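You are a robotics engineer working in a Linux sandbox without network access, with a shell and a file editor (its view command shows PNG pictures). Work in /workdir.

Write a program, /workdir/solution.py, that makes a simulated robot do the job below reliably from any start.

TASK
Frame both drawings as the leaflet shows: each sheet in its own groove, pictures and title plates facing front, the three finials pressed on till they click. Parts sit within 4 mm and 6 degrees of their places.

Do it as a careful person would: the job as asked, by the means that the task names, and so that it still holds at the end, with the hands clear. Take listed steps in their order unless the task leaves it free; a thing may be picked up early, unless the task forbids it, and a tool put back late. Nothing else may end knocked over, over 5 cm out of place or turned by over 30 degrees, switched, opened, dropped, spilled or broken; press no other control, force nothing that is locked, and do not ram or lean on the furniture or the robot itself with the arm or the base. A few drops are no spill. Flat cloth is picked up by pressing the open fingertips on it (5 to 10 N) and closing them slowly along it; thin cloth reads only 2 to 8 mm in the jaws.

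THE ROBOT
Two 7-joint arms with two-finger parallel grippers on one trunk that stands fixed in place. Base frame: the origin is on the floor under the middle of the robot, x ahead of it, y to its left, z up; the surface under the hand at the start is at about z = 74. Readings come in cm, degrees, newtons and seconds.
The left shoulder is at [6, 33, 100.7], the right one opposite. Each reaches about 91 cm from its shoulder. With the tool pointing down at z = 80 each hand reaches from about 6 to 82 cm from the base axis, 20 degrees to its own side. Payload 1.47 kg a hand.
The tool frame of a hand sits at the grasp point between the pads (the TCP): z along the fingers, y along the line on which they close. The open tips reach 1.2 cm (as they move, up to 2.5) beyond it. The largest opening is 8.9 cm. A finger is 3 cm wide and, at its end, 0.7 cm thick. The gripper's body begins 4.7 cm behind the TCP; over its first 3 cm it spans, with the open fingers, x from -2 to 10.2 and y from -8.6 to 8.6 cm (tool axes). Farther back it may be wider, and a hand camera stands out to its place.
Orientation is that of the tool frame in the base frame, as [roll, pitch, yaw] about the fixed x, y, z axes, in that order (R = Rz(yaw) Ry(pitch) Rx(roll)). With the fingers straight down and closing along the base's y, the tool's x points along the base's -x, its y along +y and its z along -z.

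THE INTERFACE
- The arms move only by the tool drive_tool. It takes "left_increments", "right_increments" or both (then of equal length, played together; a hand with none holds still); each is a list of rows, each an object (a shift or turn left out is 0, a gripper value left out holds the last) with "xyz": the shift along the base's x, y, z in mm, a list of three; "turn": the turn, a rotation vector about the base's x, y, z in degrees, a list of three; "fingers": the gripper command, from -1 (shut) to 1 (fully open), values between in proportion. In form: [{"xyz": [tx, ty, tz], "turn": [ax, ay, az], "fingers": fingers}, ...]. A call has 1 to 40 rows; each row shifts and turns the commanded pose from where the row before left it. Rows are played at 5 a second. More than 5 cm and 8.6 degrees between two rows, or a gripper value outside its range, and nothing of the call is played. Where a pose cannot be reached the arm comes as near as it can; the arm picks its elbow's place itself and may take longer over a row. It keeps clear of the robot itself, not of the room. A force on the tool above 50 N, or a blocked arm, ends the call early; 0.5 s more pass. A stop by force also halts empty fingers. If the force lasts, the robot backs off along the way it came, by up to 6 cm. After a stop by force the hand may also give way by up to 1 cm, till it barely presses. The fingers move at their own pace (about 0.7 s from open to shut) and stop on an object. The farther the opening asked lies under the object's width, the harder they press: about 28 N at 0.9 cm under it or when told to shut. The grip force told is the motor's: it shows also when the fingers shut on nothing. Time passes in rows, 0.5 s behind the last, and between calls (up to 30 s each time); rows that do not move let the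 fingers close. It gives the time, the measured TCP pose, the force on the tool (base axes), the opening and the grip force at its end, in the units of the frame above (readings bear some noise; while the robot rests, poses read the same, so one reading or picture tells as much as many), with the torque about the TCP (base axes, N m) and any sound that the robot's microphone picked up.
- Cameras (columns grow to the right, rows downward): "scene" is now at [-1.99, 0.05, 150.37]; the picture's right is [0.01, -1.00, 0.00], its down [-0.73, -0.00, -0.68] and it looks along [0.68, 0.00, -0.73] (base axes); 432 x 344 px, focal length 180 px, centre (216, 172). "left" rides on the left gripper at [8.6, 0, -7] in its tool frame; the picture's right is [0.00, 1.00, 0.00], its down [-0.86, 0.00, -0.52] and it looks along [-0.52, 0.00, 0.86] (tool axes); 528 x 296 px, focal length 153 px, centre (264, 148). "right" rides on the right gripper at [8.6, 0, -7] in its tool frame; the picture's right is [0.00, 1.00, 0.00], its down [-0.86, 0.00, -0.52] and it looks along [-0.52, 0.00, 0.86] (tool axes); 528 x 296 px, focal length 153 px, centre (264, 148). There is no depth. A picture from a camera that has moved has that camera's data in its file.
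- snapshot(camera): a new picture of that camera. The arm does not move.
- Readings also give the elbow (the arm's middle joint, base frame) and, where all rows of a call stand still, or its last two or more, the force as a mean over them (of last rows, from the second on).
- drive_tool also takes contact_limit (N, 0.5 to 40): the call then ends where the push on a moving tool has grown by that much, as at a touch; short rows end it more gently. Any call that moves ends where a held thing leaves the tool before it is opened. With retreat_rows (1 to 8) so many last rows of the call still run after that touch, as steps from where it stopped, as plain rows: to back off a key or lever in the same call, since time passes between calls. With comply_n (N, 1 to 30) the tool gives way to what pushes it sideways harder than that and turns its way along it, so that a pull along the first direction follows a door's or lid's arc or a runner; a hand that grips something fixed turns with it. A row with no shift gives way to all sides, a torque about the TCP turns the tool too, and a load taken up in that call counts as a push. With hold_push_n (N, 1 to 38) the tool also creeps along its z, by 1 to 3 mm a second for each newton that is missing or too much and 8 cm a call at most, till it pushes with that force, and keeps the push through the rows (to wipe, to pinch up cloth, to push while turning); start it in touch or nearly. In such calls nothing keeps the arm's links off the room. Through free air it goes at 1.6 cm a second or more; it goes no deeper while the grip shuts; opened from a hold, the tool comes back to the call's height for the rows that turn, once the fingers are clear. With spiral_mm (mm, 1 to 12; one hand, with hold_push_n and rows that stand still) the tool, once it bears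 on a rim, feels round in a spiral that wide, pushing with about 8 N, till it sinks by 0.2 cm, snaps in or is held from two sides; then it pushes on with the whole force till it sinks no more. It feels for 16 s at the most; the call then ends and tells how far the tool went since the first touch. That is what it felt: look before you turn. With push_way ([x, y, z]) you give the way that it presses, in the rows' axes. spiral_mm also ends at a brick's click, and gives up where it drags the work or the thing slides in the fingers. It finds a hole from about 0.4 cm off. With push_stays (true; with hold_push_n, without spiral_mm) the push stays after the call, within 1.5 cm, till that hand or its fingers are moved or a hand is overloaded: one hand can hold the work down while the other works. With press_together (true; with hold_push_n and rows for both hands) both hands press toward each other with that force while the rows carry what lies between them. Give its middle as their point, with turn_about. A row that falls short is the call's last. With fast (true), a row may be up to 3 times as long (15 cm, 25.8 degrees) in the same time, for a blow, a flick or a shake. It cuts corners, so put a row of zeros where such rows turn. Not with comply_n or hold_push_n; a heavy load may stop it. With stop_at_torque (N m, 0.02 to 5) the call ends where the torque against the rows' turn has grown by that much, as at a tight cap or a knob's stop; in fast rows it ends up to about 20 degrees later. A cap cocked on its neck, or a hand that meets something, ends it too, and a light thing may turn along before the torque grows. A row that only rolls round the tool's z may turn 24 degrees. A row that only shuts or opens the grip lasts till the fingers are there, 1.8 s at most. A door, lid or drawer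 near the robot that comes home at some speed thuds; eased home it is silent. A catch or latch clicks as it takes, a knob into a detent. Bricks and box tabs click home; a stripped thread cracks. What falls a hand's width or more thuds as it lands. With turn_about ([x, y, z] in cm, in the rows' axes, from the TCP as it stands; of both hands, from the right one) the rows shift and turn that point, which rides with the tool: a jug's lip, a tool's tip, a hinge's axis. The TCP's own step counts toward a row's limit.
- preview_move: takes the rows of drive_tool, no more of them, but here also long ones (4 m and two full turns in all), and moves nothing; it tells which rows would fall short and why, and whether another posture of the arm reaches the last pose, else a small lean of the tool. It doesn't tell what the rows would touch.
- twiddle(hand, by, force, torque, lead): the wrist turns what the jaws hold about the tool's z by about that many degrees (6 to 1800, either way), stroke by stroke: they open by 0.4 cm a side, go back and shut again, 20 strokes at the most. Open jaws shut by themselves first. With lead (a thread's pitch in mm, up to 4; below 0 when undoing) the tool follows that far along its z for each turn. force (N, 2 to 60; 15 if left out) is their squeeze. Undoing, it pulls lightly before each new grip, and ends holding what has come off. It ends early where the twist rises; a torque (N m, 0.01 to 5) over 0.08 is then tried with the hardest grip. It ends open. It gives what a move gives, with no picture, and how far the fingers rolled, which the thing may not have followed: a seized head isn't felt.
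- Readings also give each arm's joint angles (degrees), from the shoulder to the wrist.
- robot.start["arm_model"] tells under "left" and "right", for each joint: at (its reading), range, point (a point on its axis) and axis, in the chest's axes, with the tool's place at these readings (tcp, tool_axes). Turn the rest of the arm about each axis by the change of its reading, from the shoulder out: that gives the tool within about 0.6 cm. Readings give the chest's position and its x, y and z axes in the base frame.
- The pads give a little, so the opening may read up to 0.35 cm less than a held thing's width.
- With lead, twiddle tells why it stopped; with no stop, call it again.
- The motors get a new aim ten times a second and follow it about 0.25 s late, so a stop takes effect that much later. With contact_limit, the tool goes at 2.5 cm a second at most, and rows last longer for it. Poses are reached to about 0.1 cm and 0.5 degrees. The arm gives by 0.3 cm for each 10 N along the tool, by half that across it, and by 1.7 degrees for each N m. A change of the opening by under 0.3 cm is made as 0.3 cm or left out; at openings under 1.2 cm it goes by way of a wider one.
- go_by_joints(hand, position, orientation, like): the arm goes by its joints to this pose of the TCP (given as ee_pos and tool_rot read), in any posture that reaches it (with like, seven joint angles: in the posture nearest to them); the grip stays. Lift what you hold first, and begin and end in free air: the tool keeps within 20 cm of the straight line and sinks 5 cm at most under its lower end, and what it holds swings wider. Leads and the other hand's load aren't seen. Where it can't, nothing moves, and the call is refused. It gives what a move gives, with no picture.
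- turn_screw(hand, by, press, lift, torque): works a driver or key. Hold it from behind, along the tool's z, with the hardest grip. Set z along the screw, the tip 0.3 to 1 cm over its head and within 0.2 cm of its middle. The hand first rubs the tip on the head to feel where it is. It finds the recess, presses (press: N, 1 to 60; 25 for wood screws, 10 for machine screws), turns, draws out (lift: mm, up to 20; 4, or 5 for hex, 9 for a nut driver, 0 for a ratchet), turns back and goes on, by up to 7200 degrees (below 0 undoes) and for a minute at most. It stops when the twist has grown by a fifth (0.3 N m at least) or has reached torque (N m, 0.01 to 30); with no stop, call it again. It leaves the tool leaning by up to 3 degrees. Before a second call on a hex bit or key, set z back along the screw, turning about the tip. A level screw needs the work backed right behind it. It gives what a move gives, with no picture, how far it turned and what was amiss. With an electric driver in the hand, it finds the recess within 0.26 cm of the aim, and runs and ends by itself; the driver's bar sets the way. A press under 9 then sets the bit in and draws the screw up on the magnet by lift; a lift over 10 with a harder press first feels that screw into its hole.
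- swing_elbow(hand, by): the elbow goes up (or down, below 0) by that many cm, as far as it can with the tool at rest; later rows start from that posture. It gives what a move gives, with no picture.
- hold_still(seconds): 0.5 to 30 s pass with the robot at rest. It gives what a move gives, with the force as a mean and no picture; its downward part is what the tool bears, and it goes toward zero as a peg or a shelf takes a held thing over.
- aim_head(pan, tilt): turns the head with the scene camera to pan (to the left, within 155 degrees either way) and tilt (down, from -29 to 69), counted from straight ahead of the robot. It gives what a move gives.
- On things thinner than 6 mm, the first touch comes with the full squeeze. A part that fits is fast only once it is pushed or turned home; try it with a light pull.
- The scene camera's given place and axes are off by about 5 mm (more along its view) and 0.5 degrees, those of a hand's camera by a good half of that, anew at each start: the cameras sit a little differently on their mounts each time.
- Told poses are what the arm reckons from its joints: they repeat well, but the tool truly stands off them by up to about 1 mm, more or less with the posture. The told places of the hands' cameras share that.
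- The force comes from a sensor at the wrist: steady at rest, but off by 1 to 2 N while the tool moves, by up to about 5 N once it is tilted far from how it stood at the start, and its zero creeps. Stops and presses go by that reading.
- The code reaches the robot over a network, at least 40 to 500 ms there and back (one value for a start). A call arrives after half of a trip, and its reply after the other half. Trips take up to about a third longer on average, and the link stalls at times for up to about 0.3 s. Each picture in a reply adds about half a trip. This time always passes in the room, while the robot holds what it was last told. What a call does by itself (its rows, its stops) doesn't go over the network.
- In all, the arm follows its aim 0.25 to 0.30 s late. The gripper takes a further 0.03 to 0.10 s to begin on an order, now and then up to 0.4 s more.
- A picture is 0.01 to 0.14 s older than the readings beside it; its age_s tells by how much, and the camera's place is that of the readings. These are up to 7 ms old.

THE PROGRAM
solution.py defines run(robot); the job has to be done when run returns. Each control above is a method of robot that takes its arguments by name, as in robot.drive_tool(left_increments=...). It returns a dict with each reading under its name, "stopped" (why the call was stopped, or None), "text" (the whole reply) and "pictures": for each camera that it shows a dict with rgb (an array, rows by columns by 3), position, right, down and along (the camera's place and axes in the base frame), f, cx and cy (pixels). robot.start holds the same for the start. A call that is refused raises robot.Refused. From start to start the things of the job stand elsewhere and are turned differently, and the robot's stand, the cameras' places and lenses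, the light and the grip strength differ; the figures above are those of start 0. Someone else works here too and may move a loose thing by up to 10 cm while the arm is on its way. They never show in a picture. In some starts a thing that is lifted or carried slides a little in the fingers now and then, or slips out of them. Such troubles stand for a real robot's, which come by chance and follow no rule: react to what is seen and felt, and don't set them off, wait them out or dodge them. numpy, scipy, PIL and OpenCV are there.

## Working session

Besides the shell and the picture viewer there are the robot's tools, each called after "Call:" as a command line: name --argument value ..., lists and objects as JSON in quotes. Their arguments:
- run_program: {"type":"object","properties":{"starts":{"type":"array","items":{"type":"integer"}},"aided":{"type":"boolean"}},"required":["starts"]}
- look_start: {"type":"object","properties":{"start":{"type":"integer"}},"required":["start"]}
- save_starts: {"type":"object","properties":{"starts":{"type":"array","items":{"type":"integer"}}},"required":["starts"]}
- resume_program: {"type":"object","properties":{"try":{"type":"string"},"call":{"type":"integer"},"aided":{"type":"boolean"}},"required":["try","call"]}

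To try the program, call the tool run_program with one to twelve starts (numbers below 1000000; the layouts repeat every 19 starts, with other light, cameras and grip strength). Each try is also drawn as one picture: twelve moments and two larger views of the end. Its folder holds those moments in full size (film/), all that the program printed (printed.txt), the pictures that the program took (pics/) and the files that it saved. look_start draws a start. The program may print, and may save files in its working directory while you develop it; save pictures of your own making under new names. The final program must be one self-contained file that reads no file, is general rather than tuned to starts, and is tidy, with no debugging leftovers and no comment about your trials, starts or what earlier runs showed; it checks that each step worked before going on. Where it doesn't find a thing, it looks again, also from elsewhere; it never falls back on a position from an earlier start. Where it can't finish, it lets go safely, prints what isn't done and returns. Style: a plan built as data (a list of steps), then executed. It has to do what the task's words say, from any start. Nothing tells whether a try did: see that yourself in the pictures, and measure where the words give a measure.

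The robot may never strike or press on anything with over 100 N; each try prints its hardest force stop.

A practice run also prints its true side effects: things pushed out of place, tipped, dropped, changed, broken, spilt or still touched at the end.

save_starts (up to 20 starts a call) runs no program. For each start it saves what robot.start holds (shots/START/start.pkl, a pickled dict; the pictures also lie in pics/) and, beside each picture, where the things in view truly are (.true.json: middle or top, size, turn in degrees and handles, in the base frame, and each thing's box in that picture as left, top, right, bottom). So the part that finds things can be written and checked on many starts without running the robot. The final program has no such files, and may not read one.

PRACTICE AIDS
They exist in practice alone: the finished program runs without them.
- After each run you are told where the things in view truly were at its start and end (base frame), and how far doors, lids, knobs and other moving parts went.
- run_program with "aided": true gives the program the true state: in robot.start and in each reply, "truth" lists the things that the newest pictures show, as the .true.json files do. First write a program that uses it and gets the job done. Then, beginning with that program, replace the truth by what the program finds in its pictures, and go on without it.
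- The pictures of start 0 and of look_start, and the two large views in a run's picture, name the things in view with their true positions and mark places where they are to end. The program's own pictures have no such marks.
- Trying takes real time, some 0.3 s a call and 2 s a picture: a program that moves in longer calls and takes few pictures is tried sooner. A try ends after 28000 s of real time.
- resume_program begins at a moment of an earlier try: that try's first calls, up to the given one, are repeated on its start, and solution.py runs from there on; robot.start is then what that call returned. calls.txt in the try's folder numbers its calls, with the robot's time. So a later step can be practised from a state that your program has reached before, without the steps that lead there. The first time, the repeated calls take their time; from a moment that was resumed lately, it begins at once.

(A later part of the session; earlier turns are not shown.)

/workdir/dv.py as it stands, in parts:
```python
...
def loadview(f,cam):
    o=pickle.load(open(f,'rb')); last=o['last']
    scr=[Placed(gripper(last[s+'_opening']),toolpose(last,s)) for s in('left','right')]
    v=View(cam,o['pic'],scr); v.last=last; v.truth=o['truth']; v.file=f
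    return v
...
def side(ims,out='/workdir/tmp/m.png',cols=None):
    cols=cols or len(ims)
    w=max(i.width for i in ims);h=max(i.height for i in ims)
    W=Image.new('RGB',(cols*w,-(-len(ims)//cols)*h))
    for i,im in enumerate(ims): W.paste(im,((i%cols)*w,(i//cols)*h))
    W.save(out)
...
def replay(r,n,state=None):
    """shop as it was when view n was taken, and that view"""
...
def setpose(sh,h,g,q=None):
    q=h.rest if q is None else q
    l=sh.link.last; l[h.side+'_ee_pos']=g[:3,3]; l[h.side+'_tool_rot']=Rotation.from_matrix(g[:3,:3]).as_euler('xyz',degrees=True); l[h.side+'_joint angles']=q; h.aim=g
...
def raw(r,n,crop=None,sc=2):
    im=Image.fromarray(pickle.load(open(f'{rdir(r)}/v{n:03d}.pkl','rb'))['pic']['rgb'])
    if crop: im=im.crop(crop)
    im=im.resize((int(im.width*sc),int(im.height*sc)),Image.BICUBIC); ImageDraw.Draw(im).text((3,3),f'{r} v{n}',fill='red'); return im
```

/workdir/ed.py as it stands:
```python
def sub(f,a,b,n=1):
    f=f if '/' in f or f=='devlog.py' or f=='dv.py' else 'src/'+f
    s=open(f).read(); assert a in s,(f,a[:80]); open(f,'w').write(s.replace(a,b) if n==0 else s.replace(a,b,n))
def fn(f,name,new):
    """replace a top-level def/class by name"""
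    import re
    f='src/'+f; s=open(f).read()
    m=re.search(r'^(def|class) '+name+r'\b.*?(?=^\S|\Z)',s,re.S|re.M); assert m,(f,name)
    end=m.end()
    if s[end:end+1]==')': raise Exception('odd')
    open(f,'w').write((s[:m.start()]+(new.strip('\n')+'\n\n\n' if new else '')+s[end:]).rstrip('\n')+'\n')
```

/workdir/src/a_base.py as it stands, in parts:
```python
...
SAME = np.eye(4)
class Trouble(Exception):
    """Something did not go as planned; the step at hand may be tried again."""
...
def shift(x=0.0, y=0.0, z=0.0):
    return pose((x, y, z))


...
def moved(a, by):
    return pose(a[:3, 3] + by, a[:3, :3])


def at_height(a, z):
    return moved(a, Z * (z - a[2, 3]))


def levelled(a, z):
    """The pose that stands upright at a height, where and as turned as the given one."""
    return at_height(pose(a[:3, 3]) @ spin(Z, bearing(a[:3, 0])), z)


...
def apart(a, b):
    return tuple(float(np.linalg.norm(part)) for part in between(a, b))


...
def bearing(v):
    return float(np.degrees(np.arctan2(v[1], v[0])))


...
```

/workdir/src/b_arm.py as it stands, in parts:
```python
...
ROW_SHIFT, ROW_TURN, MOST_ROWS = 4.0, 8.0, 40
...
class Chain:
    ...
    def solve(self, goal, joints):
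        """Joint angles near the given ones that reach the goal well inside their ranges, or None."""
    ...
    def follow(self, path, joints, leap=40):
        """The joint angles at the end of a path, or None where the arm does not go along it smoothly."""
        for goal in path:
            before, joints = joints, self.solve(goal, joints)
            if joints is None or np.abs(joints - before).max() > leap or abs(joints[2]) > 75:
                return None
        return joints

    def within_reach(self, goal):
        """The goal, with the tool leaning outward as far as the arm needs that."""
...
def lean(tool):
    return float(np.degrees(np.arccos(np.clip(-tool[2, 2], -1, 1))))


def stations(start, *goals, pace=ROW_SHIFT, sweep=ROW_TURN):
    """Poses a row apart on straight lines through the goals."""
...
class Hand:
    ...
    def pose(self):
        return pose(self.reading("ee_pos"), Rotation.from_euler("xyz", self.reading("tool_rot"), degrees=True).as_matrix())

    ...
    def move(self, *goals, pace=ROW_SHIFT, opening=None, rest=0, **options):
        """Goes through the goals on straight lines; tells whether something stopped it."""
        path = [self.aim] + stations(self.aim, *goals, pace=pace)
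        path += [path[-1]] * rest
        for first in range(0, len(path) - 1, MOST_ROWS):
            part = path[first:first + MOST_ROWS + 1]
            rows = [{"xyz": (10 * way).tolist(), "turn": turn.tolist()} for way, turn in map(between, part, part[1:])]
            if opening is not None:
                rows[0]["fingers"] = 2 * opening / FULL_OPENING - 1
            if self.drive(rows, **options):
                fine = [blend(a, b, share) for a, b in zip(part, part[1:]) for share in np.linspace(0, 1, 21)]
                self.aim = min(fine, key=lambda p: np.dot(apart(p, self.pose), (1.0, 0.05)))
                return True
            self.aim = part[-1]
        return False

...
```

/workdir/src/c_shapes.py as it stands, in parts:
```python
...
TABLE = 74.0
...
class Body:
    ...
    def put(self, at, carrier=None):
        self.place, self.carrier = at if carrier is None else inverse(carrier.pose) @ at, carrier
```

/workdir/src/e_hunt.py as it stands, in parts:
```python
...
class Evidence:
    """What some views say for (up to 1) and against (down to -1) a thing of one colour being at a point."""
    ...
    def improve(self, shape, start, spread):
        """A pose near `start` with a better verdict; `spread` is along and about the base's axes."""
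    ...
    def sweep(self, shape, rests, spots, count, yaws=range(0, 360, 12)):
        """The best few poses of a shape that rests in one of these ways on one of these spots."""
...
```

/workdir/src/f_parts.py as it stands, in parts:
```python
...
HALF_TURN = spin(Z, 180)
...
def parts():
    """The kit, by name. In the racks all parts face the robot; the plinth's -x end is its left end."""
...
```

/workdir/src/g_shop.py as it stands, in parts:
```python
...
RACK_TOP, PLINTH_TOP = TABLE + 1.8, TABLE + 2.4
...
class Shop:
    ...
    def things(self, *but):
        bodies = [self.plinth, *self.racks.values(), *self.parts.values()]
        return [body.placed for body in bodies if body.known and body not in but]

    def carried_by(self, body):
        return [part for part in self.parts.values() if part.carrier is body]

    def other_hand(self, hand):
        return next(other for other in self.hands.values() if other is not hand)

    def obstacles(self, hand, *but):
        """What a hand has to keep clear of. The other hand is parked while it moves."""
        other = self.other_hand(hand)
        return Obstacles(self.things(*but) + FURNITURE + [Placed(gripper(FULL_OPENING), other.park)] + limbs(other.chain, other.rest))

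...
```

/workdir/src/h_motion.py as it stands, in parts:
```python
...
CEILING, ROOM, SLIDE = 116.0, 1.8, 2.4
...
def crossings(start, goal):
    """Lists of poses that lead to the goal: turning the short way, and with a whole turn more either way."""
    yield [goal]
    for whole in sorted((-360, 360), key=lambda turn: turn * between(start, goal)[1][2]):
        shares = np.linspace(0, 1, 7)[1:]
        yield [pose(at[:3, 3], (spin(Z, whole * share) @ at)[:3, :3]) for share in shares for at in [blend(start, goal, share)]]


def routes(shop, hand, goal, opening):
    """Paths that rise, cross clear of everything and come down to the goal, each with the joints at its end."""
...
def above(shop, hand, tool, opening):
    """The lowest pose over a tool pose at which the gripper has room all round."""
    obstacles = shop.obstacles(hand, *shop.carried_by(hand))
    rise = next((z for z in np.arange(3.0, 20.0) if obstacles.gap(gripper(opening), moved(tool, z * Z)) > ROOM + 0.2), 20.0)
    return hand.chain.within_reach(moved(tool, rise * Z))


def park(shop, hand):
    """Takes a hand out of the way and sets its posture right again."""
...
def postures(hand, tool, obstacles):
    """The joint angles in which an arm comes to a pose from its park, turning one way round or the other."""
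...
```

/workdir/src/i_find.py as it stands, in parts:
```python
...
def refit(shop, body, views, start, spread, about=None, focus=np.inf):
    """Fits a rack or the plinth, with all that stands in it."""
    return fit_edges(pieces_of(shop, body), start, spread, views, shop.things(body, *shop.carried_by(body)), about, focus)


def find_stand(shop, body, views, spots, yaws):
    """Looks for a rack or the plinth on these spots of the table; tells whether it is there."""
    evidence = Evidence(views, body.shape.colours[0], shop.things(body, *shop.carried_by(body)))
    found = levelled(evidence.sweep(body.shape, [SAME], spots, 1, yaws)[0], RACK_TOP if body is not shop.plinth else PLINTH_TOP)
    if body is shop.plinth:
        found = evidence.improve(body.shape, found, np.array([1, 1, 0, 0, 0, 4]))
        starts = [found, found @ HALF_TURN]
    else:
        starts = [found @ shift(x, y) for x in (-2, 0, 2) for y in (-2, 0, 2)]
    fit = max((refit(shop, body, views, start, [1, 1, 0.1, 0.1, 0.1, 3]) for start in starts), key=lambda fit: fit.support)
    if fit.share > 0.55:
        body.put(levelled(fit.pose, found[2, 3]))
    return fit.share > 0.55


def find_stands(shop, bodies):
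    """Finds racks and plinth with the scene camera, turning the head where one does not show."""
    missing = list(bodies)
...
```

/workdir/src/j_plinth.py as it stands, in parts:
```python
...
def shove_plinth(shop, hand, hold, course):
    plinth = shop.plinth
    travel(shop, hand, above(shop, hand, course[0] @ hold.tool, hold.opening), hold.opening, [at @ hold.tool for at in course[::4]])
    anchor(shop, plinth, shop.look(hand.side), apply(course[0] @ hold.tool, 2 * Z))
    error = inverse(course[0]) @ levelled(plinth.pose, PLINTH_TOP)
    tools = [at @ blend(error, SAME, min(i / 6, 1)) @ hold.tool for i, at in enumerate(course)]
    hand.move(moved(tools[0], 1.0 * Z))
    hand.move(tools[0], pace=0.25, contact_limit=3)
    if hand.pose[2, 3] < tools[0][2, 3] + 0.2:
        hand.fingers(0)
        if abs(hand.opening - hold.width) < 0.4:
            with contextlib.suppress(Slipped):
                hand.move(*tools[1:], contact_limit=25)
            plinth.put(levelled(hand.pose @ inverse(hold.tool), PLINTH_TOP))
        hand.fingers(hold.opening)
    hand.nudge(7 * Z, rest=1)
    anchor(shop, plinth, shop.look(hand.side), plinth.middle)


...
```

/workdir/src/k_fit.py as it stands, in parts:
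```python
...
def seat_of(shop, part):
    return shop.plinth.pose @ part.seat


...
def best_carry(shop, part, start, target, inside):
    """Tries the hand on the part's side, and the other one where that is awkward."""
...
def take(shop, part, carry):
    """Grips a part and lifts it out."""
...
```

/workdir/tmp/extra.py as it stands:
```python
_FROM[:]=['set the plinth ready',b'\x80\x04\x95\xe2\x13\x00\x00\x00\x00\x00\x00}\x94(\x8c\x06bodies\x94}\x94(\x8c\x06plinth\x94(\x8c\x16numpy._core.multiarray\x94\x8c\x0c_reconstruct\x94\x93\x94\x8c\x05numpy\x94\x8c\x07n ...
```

View /workdir/tmp/m.png

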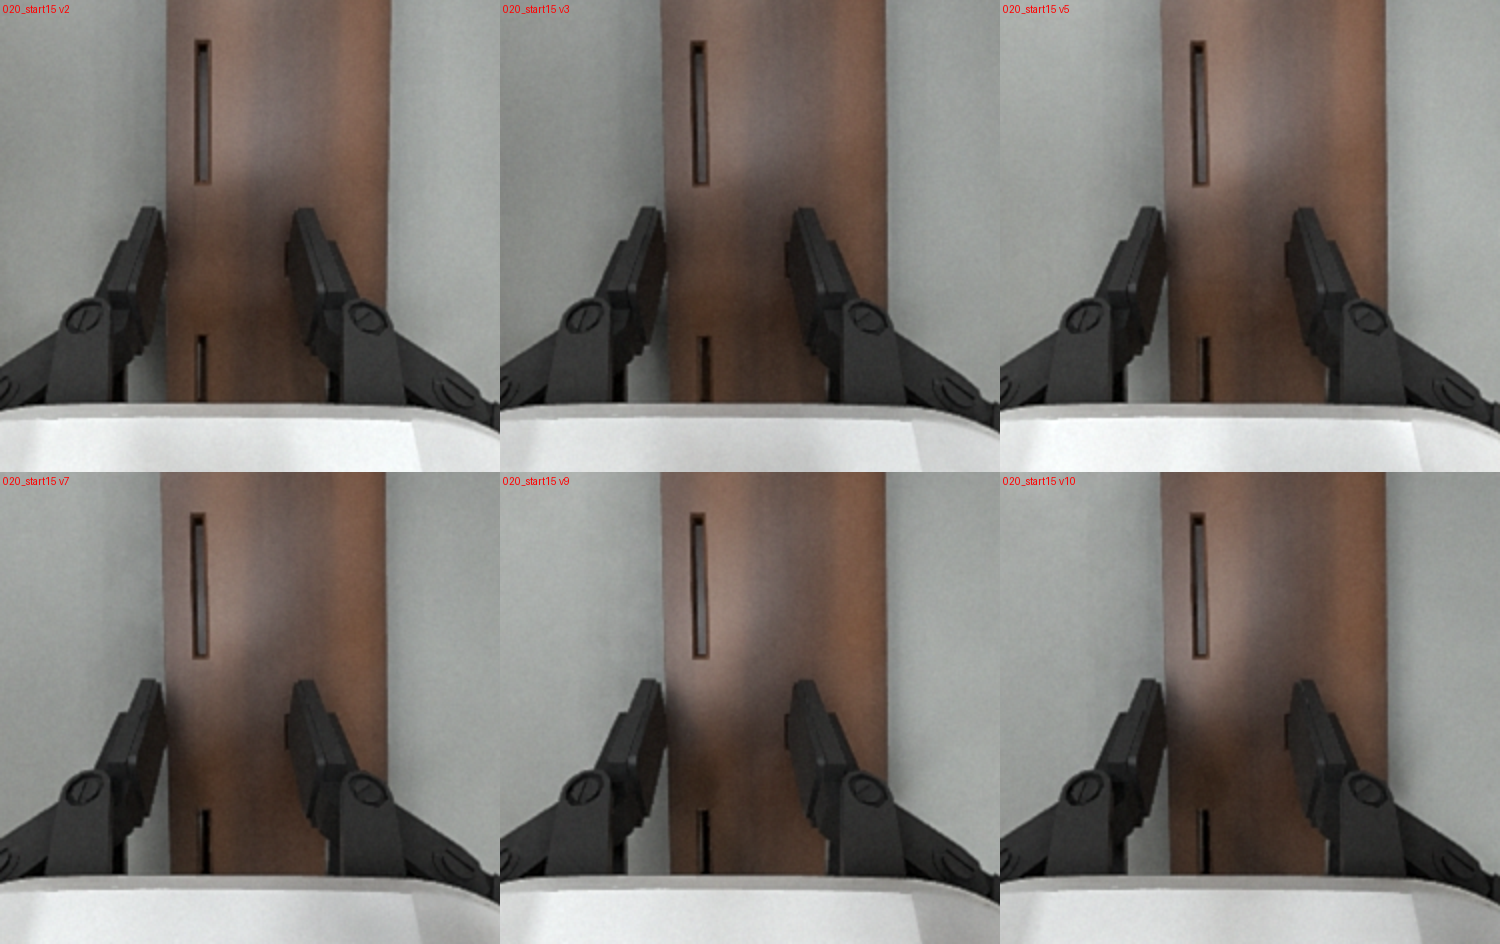

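```bash
cd /workdir && grep -n -B8 "no way" runs/019_start3/log.txt runs/019_start10/log.txt runs/019_start4/log.txt | cut -c1-190; cat > tmp/a.py <<'E'
from dv import *
import dv
def why(run,n,name,side):
    sh,v=replay(run,n); p=sh.parts[name]; h=sh.hands[side]
    q=h.joints; aim=h.aim
    # redo the plan
    print('at view',q)
    sh2,_=replay(run,n-1)
    c=best_carry(sh2,sh2.parts[name],p.pose,seat_of(sh2,p),p.kind.inside)
    print(c.cost,bearing(c.take[:3,0]),lean(c.take),bearing(c.leave[:3,0]),lean(c.leave))
    g=moved(c.take,2*Z); q=h.chain.follow(stations(aim,g),q); setpose(sh,h,g,q); p.put(moved(p.pose,2*Z),h); sh.link.last[side+'_opening']=c.hold.width
    goal=above(sh,h,moved(c.leave,(p.kind.mouth+SLIDE+1-3)*Z),c.hold.opening)
    print('start q',q,'goal postures',list(postures(h,goal,sh.obstacles(h,p))))
    print('routes',[j for _,j in routes(sh,h,goal,0)])
    for way in crossings(at_height(g,goal[2,3]),goal):
        qq=q
        for t in stations(g,at_height(g,goal[2,3]),*way):
            r=h.chain.solve(h.chain.within_reach(t),qq)
            if r is None or abs(r[2])>75: print('  fail at',t[:3,3],bearing(t[:3,0]),lean(t),qq,r); break
            qq=r
        else: print('  ok',qq)
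why('019_start0',88,'right finial','right')
why('019_start6',98,'left finial','left')
E
./py tmp/a.py
```

```text
runs/019_start3/log.txt-144- best_carry right cost 33.5 hold 4 w 3.0 cam -134 lean 60 -> -90 30 floor 0.0 [3.5s]
runs/019_start3/log.txt-145-   c84 t209.5 drive r n40 [41.59, -28.77, 87.67] F [-0.8, -0.7, -0.2] op 5.18  
runs/019_start3/log.txt-146-   c85 t211.1 drive r n5 [41.69, -28.11, 85.62] F [-1.1, -0.9, -0.4] op 5.18  
runs/019_start3/log.txt-147-   c86 view 25 right
runs/019_start3/log.txt-148-   c87 t212.4 drive r n3 [41.7, -28.11, 84.49] F [-0.8, -1.1, -0.1] op 5.18  
runs/019_start3/log.txt-149-   c88 t216.2 drive r n16 [41.78, -28.09, 76.61] F [-1.1, -1.1, -0.1] op 5.18  
runs/019_start3/log.txt-150-   c89 t217.3 drive r n1 [41.77, -28.1, 76.6] F [-1.0, -1.3, -0.2] op 3.01  
runs/019_start3/log.txt-151-   c90 t218.5 drive r n3 [41.82, -28.12, 78.66] F [-1.2, -0.7, -0.5] op 3.01  
runs/019_start3/log.txt:152: !insert: the right hand finds no way to [56. -5. 94.]
--
runs/019_start4/log.txt-174- inspect left post True err [-0.02 -0.02 -0.05] yaw -0.2 tilt 84 [3.1s]
runs/019_start4/log.txt-175- best_carry left cost 36.6 hold 6 w 2.2 cam 142 lean 53 -> 0 30 floor 0.0 [8.7s]
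runs/019_start4/log.txt-176-   c90 t326.6 drive l n24 [40.72, 29.0, 83.16] F [0.2, 0.1, 0.3] op 4.36  
runs/019_start4/log.txt-177-   c91 view 27 left
runs/019_start4/log.txt-178-   c92 t328.4 drive l n3 [40.8, 28.88, 81.95] F [0.1, 0.0, 0.3] op 4.36  
runs/019_start4/log.txt-179-   c93 t331.3 drive l n10 [40.78, 28.86, 77.17] F [0.1, -0.1, 1.3] op 4.36  
runs/019_start4/log.txt-180-   c94 t332.9 drive l n1 [40.76, 28.84, 77.18] F [0.1, 0.2, 0.7] op 2.2  
runs/019_start4/log.txt-181-   c95 t334.3 drive l n3 [40.78, 28.83, 79.18] F [0.3, 0.0, -0.4] op 2.2  
runs/019_start4/log.txt:182: !insert: the left hand finds no way to [56. 15. 93.]
at view [-14.5  29.3  14.4 144.4 -18.3 -45.6  -8.1]
65.35280586793267 24.177486733132035 55.01587262502826 -16.5905993206918 30.03159963192281
start q [-13.72  34.09  13.62 142.56 -17.72 -48.58  -9.92] goal postures [array([  8.9 ,  44.38,  15.95,  51.04,   7.85, 109.31,  40.44])]
routes []
  fail at [ 57.97 -14.98  98.91] -4.0216412977595395 6.09542523803229 [  37.65   57.85  -70.69   49.45 -119.27  -93.    173.  ] None
  fail at [ 59.41 -21.77  98.91] 94.77956911598359 35.709165670481696 [  -9.83   54.09   15.8    42.38 -155.12  -86.09   89.01] None
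  fail at [ 59.93 -24.18  98.91] -9.83215777726242 49.567367287872045 [-58.69 -11.5   69.86 144.72   6.65 -10.71   9.77] [-65.12 -19.32  77.97 142.69  12.11  -4.87  16.43]
at view [ 67.4  41.6 -74.1 135.6 -62.9 -28.6  95.1]
51.62762596524945 12.843180525386677 40.022644677411016 59.22184718908898 44.98131256483183
start q [ 66.36  47.16 -72.51 135.9  -57.27 -32.62  93.43] goal postures [array([-2.43, 26.9 ,  4.18, 85.04, 36.34, 92.96, 54.55])]
routes []
  fail at [58.85 27.99 84.45] 12.843180525386677 40.022644677411016 [ 66.36  47.16 -72.51 135.9  -57.27 -32.62  93.43] [ 68.11  37.23 -75.1  135.   -67.42 -25.38  96.61]
  fail at [58.85 27.99 84.45] 12.843180525386677 40.022644677411016 [ 66.36  47.16 -72.51 135.9  -57.27 -32.62  93.43] [ 68.11  37.23 -75.1  135.   -67.42 -25.38  96.61]
  fail at [58.85 27.99 84.45] 12.843180525386677 40.022644677411016 [ 66.36  47.16 -72.51 135.9  -57.27 -32.62  93.43] [ 68.11  37.23 -75.1  135.   -67.42 -25.38  96.61]
```

```bash
cd /workdir && grep -h "measure.*\(pane\|mount\|backing\)" runs/019_start*/log.txt | awk '{print}' | python3 -c "
import sys,re
for l in sys.stdin:
    m=re.search(r'measure (.*?) moved in tool \[(.*?)\] over.*err \[(.*?)\]',l)
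    if m and (abs(float(m[2].split()[2]))>0.25 or abs(float(m[3].split()[2]))>0.25): print(m[1],'|',m[2],'| err',m[3])
"
```

```text
right mount |  0.01 -0.01  1.27  0.07  0.01 -0.23 | err -0.06 -0.03 -1.26
right mount |  0.01 -0.03 -1.25 -0.04 -0.09  0.08 | err  0.06 -0.07  0.07
left pane |  0.03 -0.01  0.48 -0.02  0.09 -0.01 | err  0.02  0.02 -0.43
right pane |  0.01 -0.03  0.77  0.1  -0.02 -0.1  | err  0.05  0.02 -0.79
right pane | -0.03 -0.02 -0.86 -0.06  0.1  -0.   | err -0.01  0.    0.15
left pane | -0.03 -0.01  1.51  0.01 -0.02  0.02 | err  0.05  0.07 -1.47
left pane |  0.01 -0.01 -1.07 -0.02 -0.04 -0.05 | err  0.02  0.07 -0.4 
right pane |  0.03  0.03  2.8  -0.07  0.02  0.07 | err -0.1  -0.02 -2.82
right pane | -0.03 -0.02 -1.51 -0.02 -0.01 -0.13 | err -0.06  0.01 -1.26
left pane | -0.03  0.03  0.44 -0.04  0.1   0.05 | err  0.07 -0.02 -0.43
left pane |  0.01  0.02 -0.   -0.02 -0.12  0.05 | err  0.06 -0.03 -0.43
right pane | -0.01  0.    0.37  0.03 -0.01  0.   | err -0.06 -0.07 -0.37
left mount | -0.05 -0.    1.28  0.01 -0.1   0.02 | err -0.06  0.03 -1.31
left mount |  0.    0.01 -0.4  -0.06  0.09 -0.02 | err -0.02  0.05 -0.86
left pane |  0.02  0.01  0.3  -0.17 -0.03 -0.06 | err -0.03  0.06 -0.29
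right pane |  0.02 -0.05  1.27  0.09  0.07 -0.2  | err  0.06  0.06 -1.31
right pane |  0.01 -0.   -1.32 -0.03  0.02  0.13 | err 0.03 0.05 0.03
right backing | -0.01  0.05  1.63 -0.   -0.    0.14 | err -0.03  0.08 -0.01
left pane |  0.    0.01  0.37 -0.    0.11  0.02 | err -0.01  0.1  -0.39
right pane | -0.01  0.03  1.24 -0.01 -0.    0.01 | err -0.07  0.02 -0.7 
right pane |  0.03  0.02 -1.03  0.04 -0.14 -0.02 | err -0.03  0.01  0.36
left mount |  0.05 -0.06  0.27 -0.01 -0.05 -0.15 | err -0.1   0.03  0.02
right pane | -0.01  0.02  0.9  -0.07  0.17 -0.01 | err  0.    0.04 -0.82
right pane |  0.02  0.    0.34  0.01 -0.19  0.04 | err -0.01  0.09 -1.13
```

```bash
cd /workdir && grep -n "" runs/019_start4/log.txt | sed -n '66,135p' | cut -c1-170; ./py - <<'E'
from dv import *
side([raw('019_start4',n,sc=1.5) for n in (14,15,16,17)],cols=2)
E
```

```text
66:DONE set the plinth ready
67:STEP fit the left post c32
68:   c33 t82.5 drive l n18 [71.63, 54.77, 87.78] F [0.5, 0.1, 0.4] op 8.88  
69:   c34 view 14 left
70:   c35 t91.8 drive l n39 [68.0, 60.13, 86.73] F [0.5, -0.1, 0.1] op 8.88  
71:   c36 view 15 left
72: best_way_round left post 0.81 [73.19 57.13 75.83] up [-1.   -0.05 -0.08] [0.1s]
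73: stripes None [0.0s]
74: stripes None [0.0s]
75: stripes 0.001628872839146726 [0.0s]
76: stripes 0.0018846347643189975 [0.0s]
77: inspect left post True err [-0.01 -0.07  0.03] yaw 20.2 tilt 94 [0.6s]
78: best_carry None [7.9s]
79:   c37 t131.2 drive l n39 [72.73, 56.58, 82.75] F [0.1, -0.2, 0.0] op 5.2  
80:   c38 view 16 left
81:   c39 t133.1 drive l n3 [72.7, 56.57, 81.56] F [0.3, -0.2, 0.0] op 5.2  
82:   c40 t135.6 drive l n8 [72.88, 56.37, 77.64] F [0.2, -0.3, 0.2] op 5.2  
83:   c41 t141.4 drive l n1 [72.85, 56.37, 77.66] F [0.4, -0.1, 0.1] op 3.04  
84:   c42 t142.8 drive l n3 [72.85, 56.32, 79.61] F [0.2, -0.1, -0.5] op 3.04  
85:   c43 t151.9 drive l n40 [37.19, 32.93, 95.59] F [-0.1, -0.4, -0.2] op 3.04  
86:   c44 t153.8 drive l n5 [37.18, 32.97, 81.42] F [0.1, -0.2, -0.2] op 3.04  
87:   c45 t157.8 drive l n20 [37.26, 32.99, 78.01] F [0.5, -0.3, 1.0] op 3.04 stopped in row 16 (left hand): the force on t 
88:   c46 t159.1 drive l n1 [37.24, 32.99, 78.0] F [0.3, -0.2, 0.1] op 5.16  
89:   c47 t160.5 drive l n3 [37.19, 32.91, 79.52] F [0.0, -0.2, -0.1] op 5.16  
90:   c48 t161.8 drive l n2 [37.2, 32.92, 82.51] F [0.4, -0.3, 0.1] op 5.16  
91:   c49 t166.3 drive l n17 [42.82, 35.21, 85.82] F [0.1, -0.3, 0.2] op 8.84  
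92:   c50 view 17 left
93:   c51 t170.7 drive l n15 [40.75, 27.35, 85.86] F [0.3, -0.3, 0.1] op 8.84  
94:   c52 view 18 left
95: best_way_round left post 0.46 [37.51 32.22 75.33] up [-0.99  0.11 -0.05] [0.1s]
96: best_way_round left post 0.72 [37.33 32.2  76.37] up [-0.99  0.11  0.12] [0.1s]
97: hunt left post 0.73 [37.34 32.18 76.38] up [-0.99  0.1   0.12] [2.7s]
98: stripes None [0.0s]
99: stripes None [0.0s]
100: stripes None [0.0s]
101: stripes 0.0004924590402045786 [0.0s]
102: inspect left post True err [-0.06 -0.02 -0.12] yaw -1.2 tilt 83 [3.2s]
103: best_carry left cost 33.3 hold 0 w 3.0 cam 140 lean 53 -> 90 30 floor 0.0 [9.5s]
104:   c53 t190.9 drive l n33 [40.18, 29.17, 83.11] F [0.1, -0.3, 0.2] op 5.16  
105:   c54 view 19 left
106:   c55 t192.8 drive l n3 [40.18, 29.04, 81.95] F [0.2, -0.2, 0.2] op 5.16  
107:   c56 t195.6 drive l n10 [40.42, 28.69, 77.18] F [0.1, -0.2, 0.5] op 5.16  
108:   c57 t197.2 drive l n1 [40.39, 28.7, 77.2] F [0.0, -0.1, 0.6] op 3.08  
109:   c58 t198.6 drive l n3 [40.39, 28.71, 79.17] F [0.3, -0.1, -0.6] op 3.04 stopped in row 3 (left hand): the held thing  
110: REGAIN
111:   c59 t199.6 drive l n1 [40.39, 28.71, 79.9] F [0.0, -0.2, -0.6] op 3.04  
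112:   c60 t203.6 drive l n16 [37.76, 31.92, 91.59] F [0.2, -0.1, -0.7] op 3.04  
113:   c61 t208.0 drive l n20 [37.82, 31.84, 87.63] F [0.3, -0.6, 1.1] op 3.04 stopped in row 18 (left hand): the force on t 
114:   c62 t209.3 drive l n1 [37.75, 31.96, 87.59] F [0.1, -0.2, 0.4] op 5.04  
115:   c63 t210.7 drive l n3 [37.72, 31.95, 89.18] F [0.2, -0.2, -0.1] op 5.04  
116:   c64 t212.1 drive l n3 [37.7, 31.95, 94.06] F [0.1, -0.2, 0.0] op 5.04  
117:   c65 t215.9 drive l n15 [34.0, 41.86, 109.97] F [0.1, -0.2, -0.1] op 5.04  
118:   c66 t222.3 go_by l n0 [33.98, 42.0, 109.96] F [0.2, -0.4, 0.0] op 5.04  
119:   c67 t225.2 drive l n8 [40.84, 36.92, 93.35] F [0.1, -0.2, 0.1] op 8.84  
120:   c68 view 20 left
121:   c69 t229.4 drive l n15 [42.86, 29.15, 93.37] F [0.2, -0.1, 0.0] op 8.84  
122:   c70 view 21 left
123: best_way_round left post 0.12 [37.   32.09 82.62] up [0. 0. 1.] [0.1s]
124: best_way_round left post 0.78 [28.33 31.23 75.49] up [-0.  1. -0.] [0.1s]
125: hunt left post 0.78 [28.32 31.23 75.48] up [-0.  1. -0.] [2.5s]
126: stripes None [0.0s]
127: stripes None [0.0s]
128: stripes None [0.0s]
129: stripes None [0.0s]
130:   c71 t238.4 drive l n22 [30.72, 31.25, 87.49] F [0.3, -0.3, 0.1] op 8.84  
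131:   c72 view 22 left
132: best_way_round left post 0.80 [27.83 31.26 75.47] up [-0.  1.  0.] [0.2s]
133: stripes None [0.0s]
134: stripes None [0.0s]
135: stripes None [0.0s]
```

View /workdir/tmp/m.png

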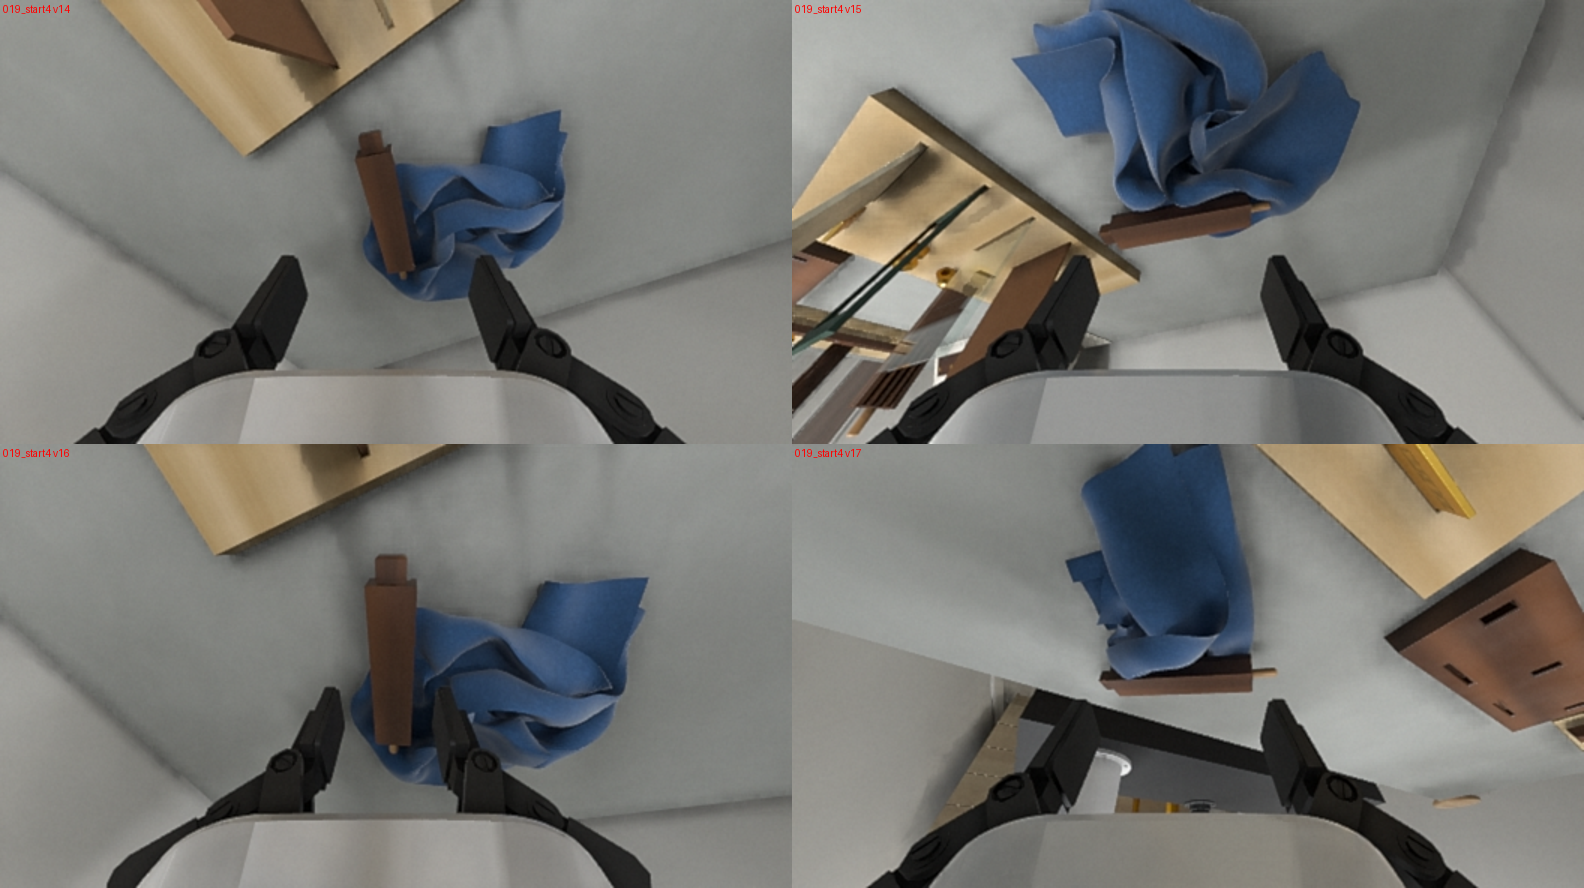

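```bash
cd /workdir && head -20 runs/019_start8/log.txt | cut -c1-150; cat t/fake.py | head -60; ./py - <<'E'
from dv import *
side([raw('019_start8',n,crop=(100,70,360,230),sc=3) for n in (1,2)],cols=2)
E
```

```text
STEP find the kit c0
   c1 t2.1 go_by l n0 [34.01, 41.98, 109.98] F [0.5, -0.3, 0.1] op 8.89  
   c2 t4.2 go_by r n0 [33.98, -41.93, 109.97] F [-0.1, 0.2, 0.6] op 8.89  
   c3 view 1 scene
 find_stand left rack True [72.62 22.17 75.8 ] 0.4 [0.4s]
 find_stand right rack False  [0.3s]
 find_stand plinth True [ 69.83 -17.95  76.4 ] -3.3 [0.2s]
   c4 t6.6 aim_h r n0 [34.0, -41.98, 109.97] F [0.2, 0.0, 0.0] op 8.89  
   c5 view 2 scene
 find_stand right rack False  [0.3s]
   c6 t8.4 aim_h r n0 [34.0, -41.98, 109.97] F [0.0, -0.2, 0.2] op 8.89  
   c7 view 3 scene
 find_stand right rack False  [0.3s]
   c8 t10.4 aim_h r n0 [34.0, -41.98, 109.97] F [-0.2, 0.0, 0.1] op 8.89  
   c9 view 4 scene
 find_stand right rack False  [0.3s]
 REGAIN
   c10 t11.7 go_by l n0 [34.01, 41.98, 109.98] F [0.0, 0.0, 0.2] op 8.89  
   c11 t12.5 go_by r n0 [34.0, -41.98, 109.97] F [-0.1, -0.3, 0.3] op 8.89  
   c12 view 5 scene
from dv import *
START=pickle.load(open(sorted(glob.glob('shots/*/start.pkl'))[0],'rb'))
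class FakeRobot:
    start=START
    class Refused(Exception): pass
res=pickle.load(open('tmp/cal.pkl','rb'))
def fake(s):
    sh=Shop(FakeRobot()); V={}; sh.link.last=dict(sh.link.last)
    for sd in SIGNS:
        sh.cameras[sd].offset,R,P=res[s,sd]; sh.racks[sd].put(R); sh.plinth.put(P)
        V[sd]=[loadview(f'{rundir(s)}/{sd}{k}.pkl',sh.cameras[sd]) for k in'P2103']; V[sd][0].balance()
    V['scene']=[loadview(f'{rundir(s)}/scene.pkl',sh.cameras['scene'])]; V['scene'][0].balance()
    return sh,V
```

View /workdir/tmp/m.png

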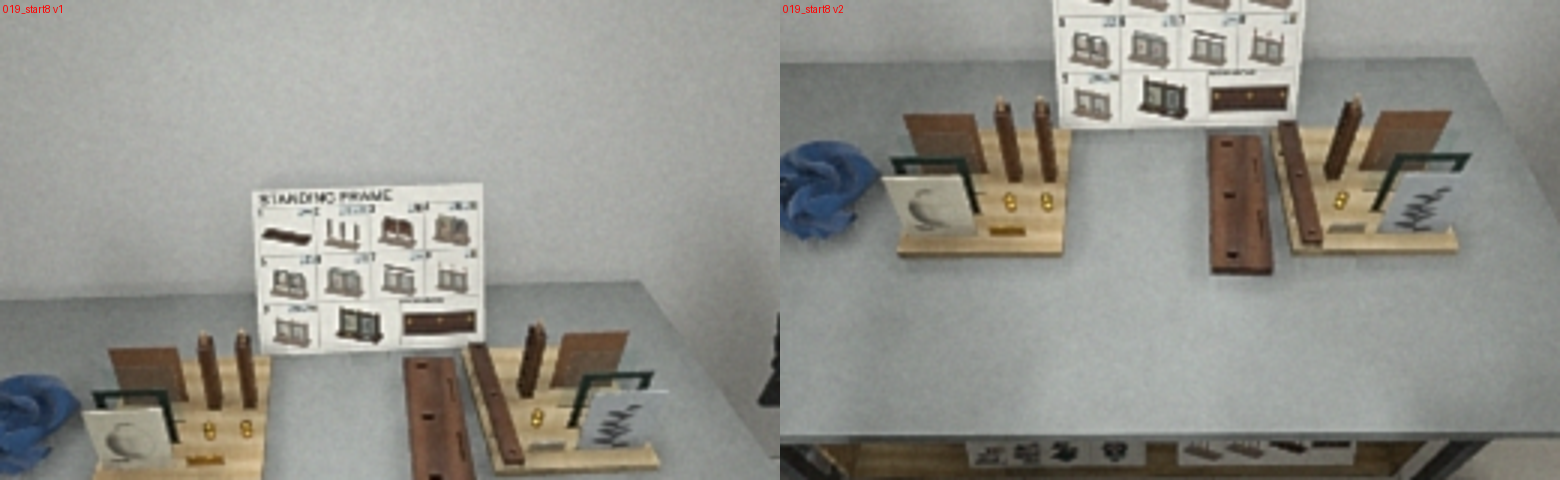

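```bash
cd /workdir && cat > tmp/a.py <<'E'
from dv import *
for n in (1,2):
    sh,v=replay('019_start8',n); b=sh.racks['right']
    spots=sh.spots(1.0); spots[:,2]=TABLE; spots=spots[-spots[:,1]>=10]
    ev=Evidence([v],'beech',sh.things(b,*sh.carried_by(b)))
    print([f[:3,3] for f in ev.sweep(b.shape,[SAME],spots,3,(0,))])
    f=refit(sh,b,[v],shift(72,-37,RACK_TOP),[1,1,.1,.1,.1,3]); print(f.pose[:3,3],f.share,f.support)
E
./py tmp/a.py
```

```text
[array([ 74.  , -31.  ,  75.65]), array([ 76.  , -41.  ,  75.65]), array([ 66.  , -26.  ,  75.65])]
[ 72.92 -37.74  75.81] 0.7583250669730747 95.22343938186566
[array([ 74.  , -31.  ,  75.65]), array([ 75.  , -41.  ,  75.65]), array([ 65.  , -28.  ,  75.65])]
[ 72.76 -37.51  75.82] 0.7552853457409496 99.43759468675229
```

```bash
cd /workdir && cp -r src old/src_019 && ./py - <<'E'
from ed import *
# racks: several candidates
fn('i_find.py','find_stand','''
def find_stand(shop, body, views, spots, yaws):
    """Looks for a rack or the plinth on these spots of the table; tells whether it is there."""
    evidence = Evidence(views, body.shape.colours[0], shop.things(body, *shop.carried_by(body)))
    top, starts = PLINTH_TOP if body is shop.plinth else RACK_TOP, []
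    for found in evidence.sweep(body.shape, [SAME], spots, 3, yaws):
        if body is shop.plinth:
            found = evidence.improve(body.shape, levelled(found, top), np.array([1, 1, 0, 0, 0, 4]))
            starts += [found, found @ HALF_TURN]
        else:
            starts += [levelled(found, top) @ shift(x, y) for x in (-2, 0, 2) for y in (-2, 0, 2)]
    fits = [refit(shop, body, views, start, [1, 1, 0.1, 0.1, 0.1, 3]) for start in starts]
    fit = max(fits, key=lambda fit: fit.support * fit.share)
    if fit.share > 0.55:
        body.put(levelled(fit.pose, top))
    return fit.share > 0.55
''')
sub('b_arm.py','''        for goal in path:
            before, joints = joints, self.solve(goal, joints)
            if joints is None or np.abs(joints - before).max() > leap or abs(joints[2]) > 75:''','''        most_roll = max(75, abs(joints[2]) + 10)
        for goal in path:
            before, joints = joints, self.solve(goal, joints)
            if joints is None or np.abs(joints - before).max() > leap or abs(joints[2]) > most_roll:''')
sub('b_arm.py','path = [self.aim] + stations(self.aim, *goals, pace=pace)','path = [self.aim] + stations(self.aim, *goals, pace=pace, sweep=min(5 * pace, ROW_TURN))')
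sub('j_plinth.py','hand.move(*tools[1:], contact_limit=25)','hand.move(*tools[1:], pace=0.4, contact_limit=25)')
fn('h_motion.py','travel','''
def best_route(shop, hand, goal, opening, onward):
    """The first route that ends in a posture from which the way leads on through other poses, or None."""
    for path, joints in routes(shop, hand, goal, opening):
        if hand.chain.follow(map(hand.chain.within_reach, stations(goal, *onward)), joints) is not None:
            return path
    return None


def travel(shop, hand, goal, opening=None, onward=()):
    """Goes to a pose in free air, by way of the park where the arm's posture does not lead there."""
    if goal is not hand.park:
        park(shop, shop.other_hand(hand))
    path = onward and best_route(shop, hand, goal, opening or 0.0, onward) or best_route(shop, hand, goal, opening or 0.0, ())
    if path is None and goal is not hand.park:
        park(shop, hand)
        path = best_route(shop, hand, goal, opening or 0.0, ())
    if path is None:
        raise Trouble(f"the {hand.side} hand finds no way to {np.round(goal[:3, 3])}")
    if hand.move(*path, opening=opening, rest=1):
        raise Trouble(f"the {hand.side} hand was stopped on its way")
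    way, turn = apart(hand.pose, goal)
    if way > 0.6 or turn > 2.5:
        hand.aim = hand.pose
        raise Trouble(f"the {hand.side} hand fell short of {np.round(goal[:3, 3])}")
''')
E
cat > tmp/a.py <<'E'
from dv import *
import glob
for d in sorted(glob.glob('runs/019_*')+glob.glob('runs/017_*')):
    r=d.split('/')[1]; sh,v=replay(r,1); t0=time.time()
    spots=sh.spots(1.0); spots[:,2]=TABLE; o=[]
    for b,sign in ((sh.racks['left'],1),(sh.racks['right'],-1),(sh.plinth,0)):
        ok=find_stand(sh,b,[v],spots[sign*spots[:,1]>=10*abs(sign)],(0,) if sign else range(0,180,12)); o.append(f'{b.pose[:2,3]} {bearing(b.pose[:3,0]):.0f}' if ok else 'NO')
    t=[t for t in v.truth if 'plinth' in t['name']]
    print(r,o,t and (t[0]['centre'],t[0]['yaw']),round(time.time()-t0,1))
E
./py tmp/a.py; grep -n -B12 -A3 "REGAIN" runs/019_start10/log.txt | cut -c1-170
```

```text
017_start1 ['[62.15 22.55] 0', '[ 62.32 -37.13] 0', '[64.76 -7.02] -65'] ([64.6, -6.8, 75.2], -65.0) 2.3
017_start12 ['[61.06 27.06] -0', '[ 60.82 -34.82] 1', '[58.84  5.48] 2'] ([59.9, 6.3, 75.2], 3.0) 2.8
017_start5 ['[60.87 28.08] -0', '[ 59.89 -32.51] 5', '[56.77  0.07] 167'] ([57.9, 0.1, 75.2], 167.0) 2.5
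017_start7 ['[61.77 27.77] 0', '[ 61.1  -35.22] -3', '[57.14 -3.04] -25'] ([57.2, -3.0, 75.2], -26.0) 2.1
019_start0 ['[66.49 32.66] -1', '[ 65.81 -27.42] -0', '[63.39  2.68] -113'] ([64.2, 3.3, 75.2], -112.0) 2.0
019_start10 ['[66.69 34.94] -1', '[ 66.51 -26.66] -0', '[66.29  4.12] 101'] ([66.5, 3.8, 75.2], 101.0) 2.2
019_start15 ['[62.5  31.32] 2', '[ 61.74 -33.48] 3', '[58.27 -5.43] -17'] ([57.7, -5.6, 75.2], -17.0) 2.8
019_start18 ['[62.72 33.76] -0', '[ 62.55 -28.47] -1', '[61.72  2.82] -62'] ([60.9, 2.2, 75.2], -62.0) 2.3
019_start2 ['[60.6  32.53] 1', '[ 61.39 -27.25] 1', '[56.77 -1.61] -173'] ([57.7, -1.2, 75.2], -174.0) 2.6
019_start3 ['[67.64 40.23] -1', '[ 68.28 -21.89] -0', '[64.59 10.91] 164'] ([63.2, 10.7, 75.2], 164.0) 2.2
019_start4 ['[67.41 33.13] -0', '[ 66.75 -27.5 ] -1', '[63.41  2.72] -90'] ([63.1, 2.8, 75.2], -90.0) 2.0
019_start6 ['[66.97 33.16] -0', '[ 66.8  -26.64] -0', '[65.17  1.67] -150'] ([65.2, 1.5, 75.2], -150.0) 2.1
019_start8 ['[72.62 22.17] 0', '[ 72.95 -37.76] 0', '[ 69.84 -17.94] -3'] ([68.9, -17.1, 75.2], -3.0) 2.3
019_start9 ['[65.85 27.55] -2', '[ 66.38 -32.23] 0', '[60.63  0.05] -178'] ([61.3, 0.5, 75.2], -178.0) 2.0
645- anchor plinth share 0.75 len 286 at [54.09  3.92 76.37] -90.8 err [ 0.09  0.02 -0.03] yaw 0.2 tilt 0 [0.2s]
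646- presence left finial 0.80 [0.0s]
647-   c413 t769.4 drive l n4 [55.48, 16.16, 97.81] F [0.0, -0.2, -0.4] op 0.0  
648-   c414 t771.5 drive l n9 [55.51, 16.16, 96.83] F [-0.5, -0.8, 0.5] op 0.0 stopped in row 8 (left hand): the force on th 
649-   c415 t773.1 drive l n5 [55.54, 16.13, 96.82] F [-0.6, 0.0, 5.4] op 0.0  
650-   c416 t774.8 drive l n5 [55.57, 16.13, 96.82] F [-1.1, -0.1, 10.4] op 0.0  
651-   c417 t776.4 drive l n5 [55.53, 16.12, 96.71] F [-1.5, 0.1, 14.4] op 0.0  snap
652-   c418 t777.7 drive l n3 [55.27, 16.21, 97.34] F [-0.5, -0.3, -0.7] op 0.0  
653-   c419 t778.5 drive l n1 [55.26, 16.24, 99.8] F [-0.1, -0.6, -0.6] op 0.0  
654-DONE press the left finial home
655-STEP fit the left title plate c419
656- best_carry left cost 33.6 hold 0 w 5.6 cam 179 lean 16 -> 179 16 floor 0.2 [5.7s]
657: REGAIN
658-   c420 t789.8 drive l n17 [33.96, 41.94, 110.04] F [-0.1, -0.7, -0.5] op 0.0  
659- best_carry left cost 44.3 hold 0 w 5.6 cam 179 lean 16 -> 179 16 floor 0.2 [5.9s]
660-   c421 t805.0 drive l n39 [55.56, 30.81, 82.3] F [-0.7, -0.4, -0.5] op 7.0  
```

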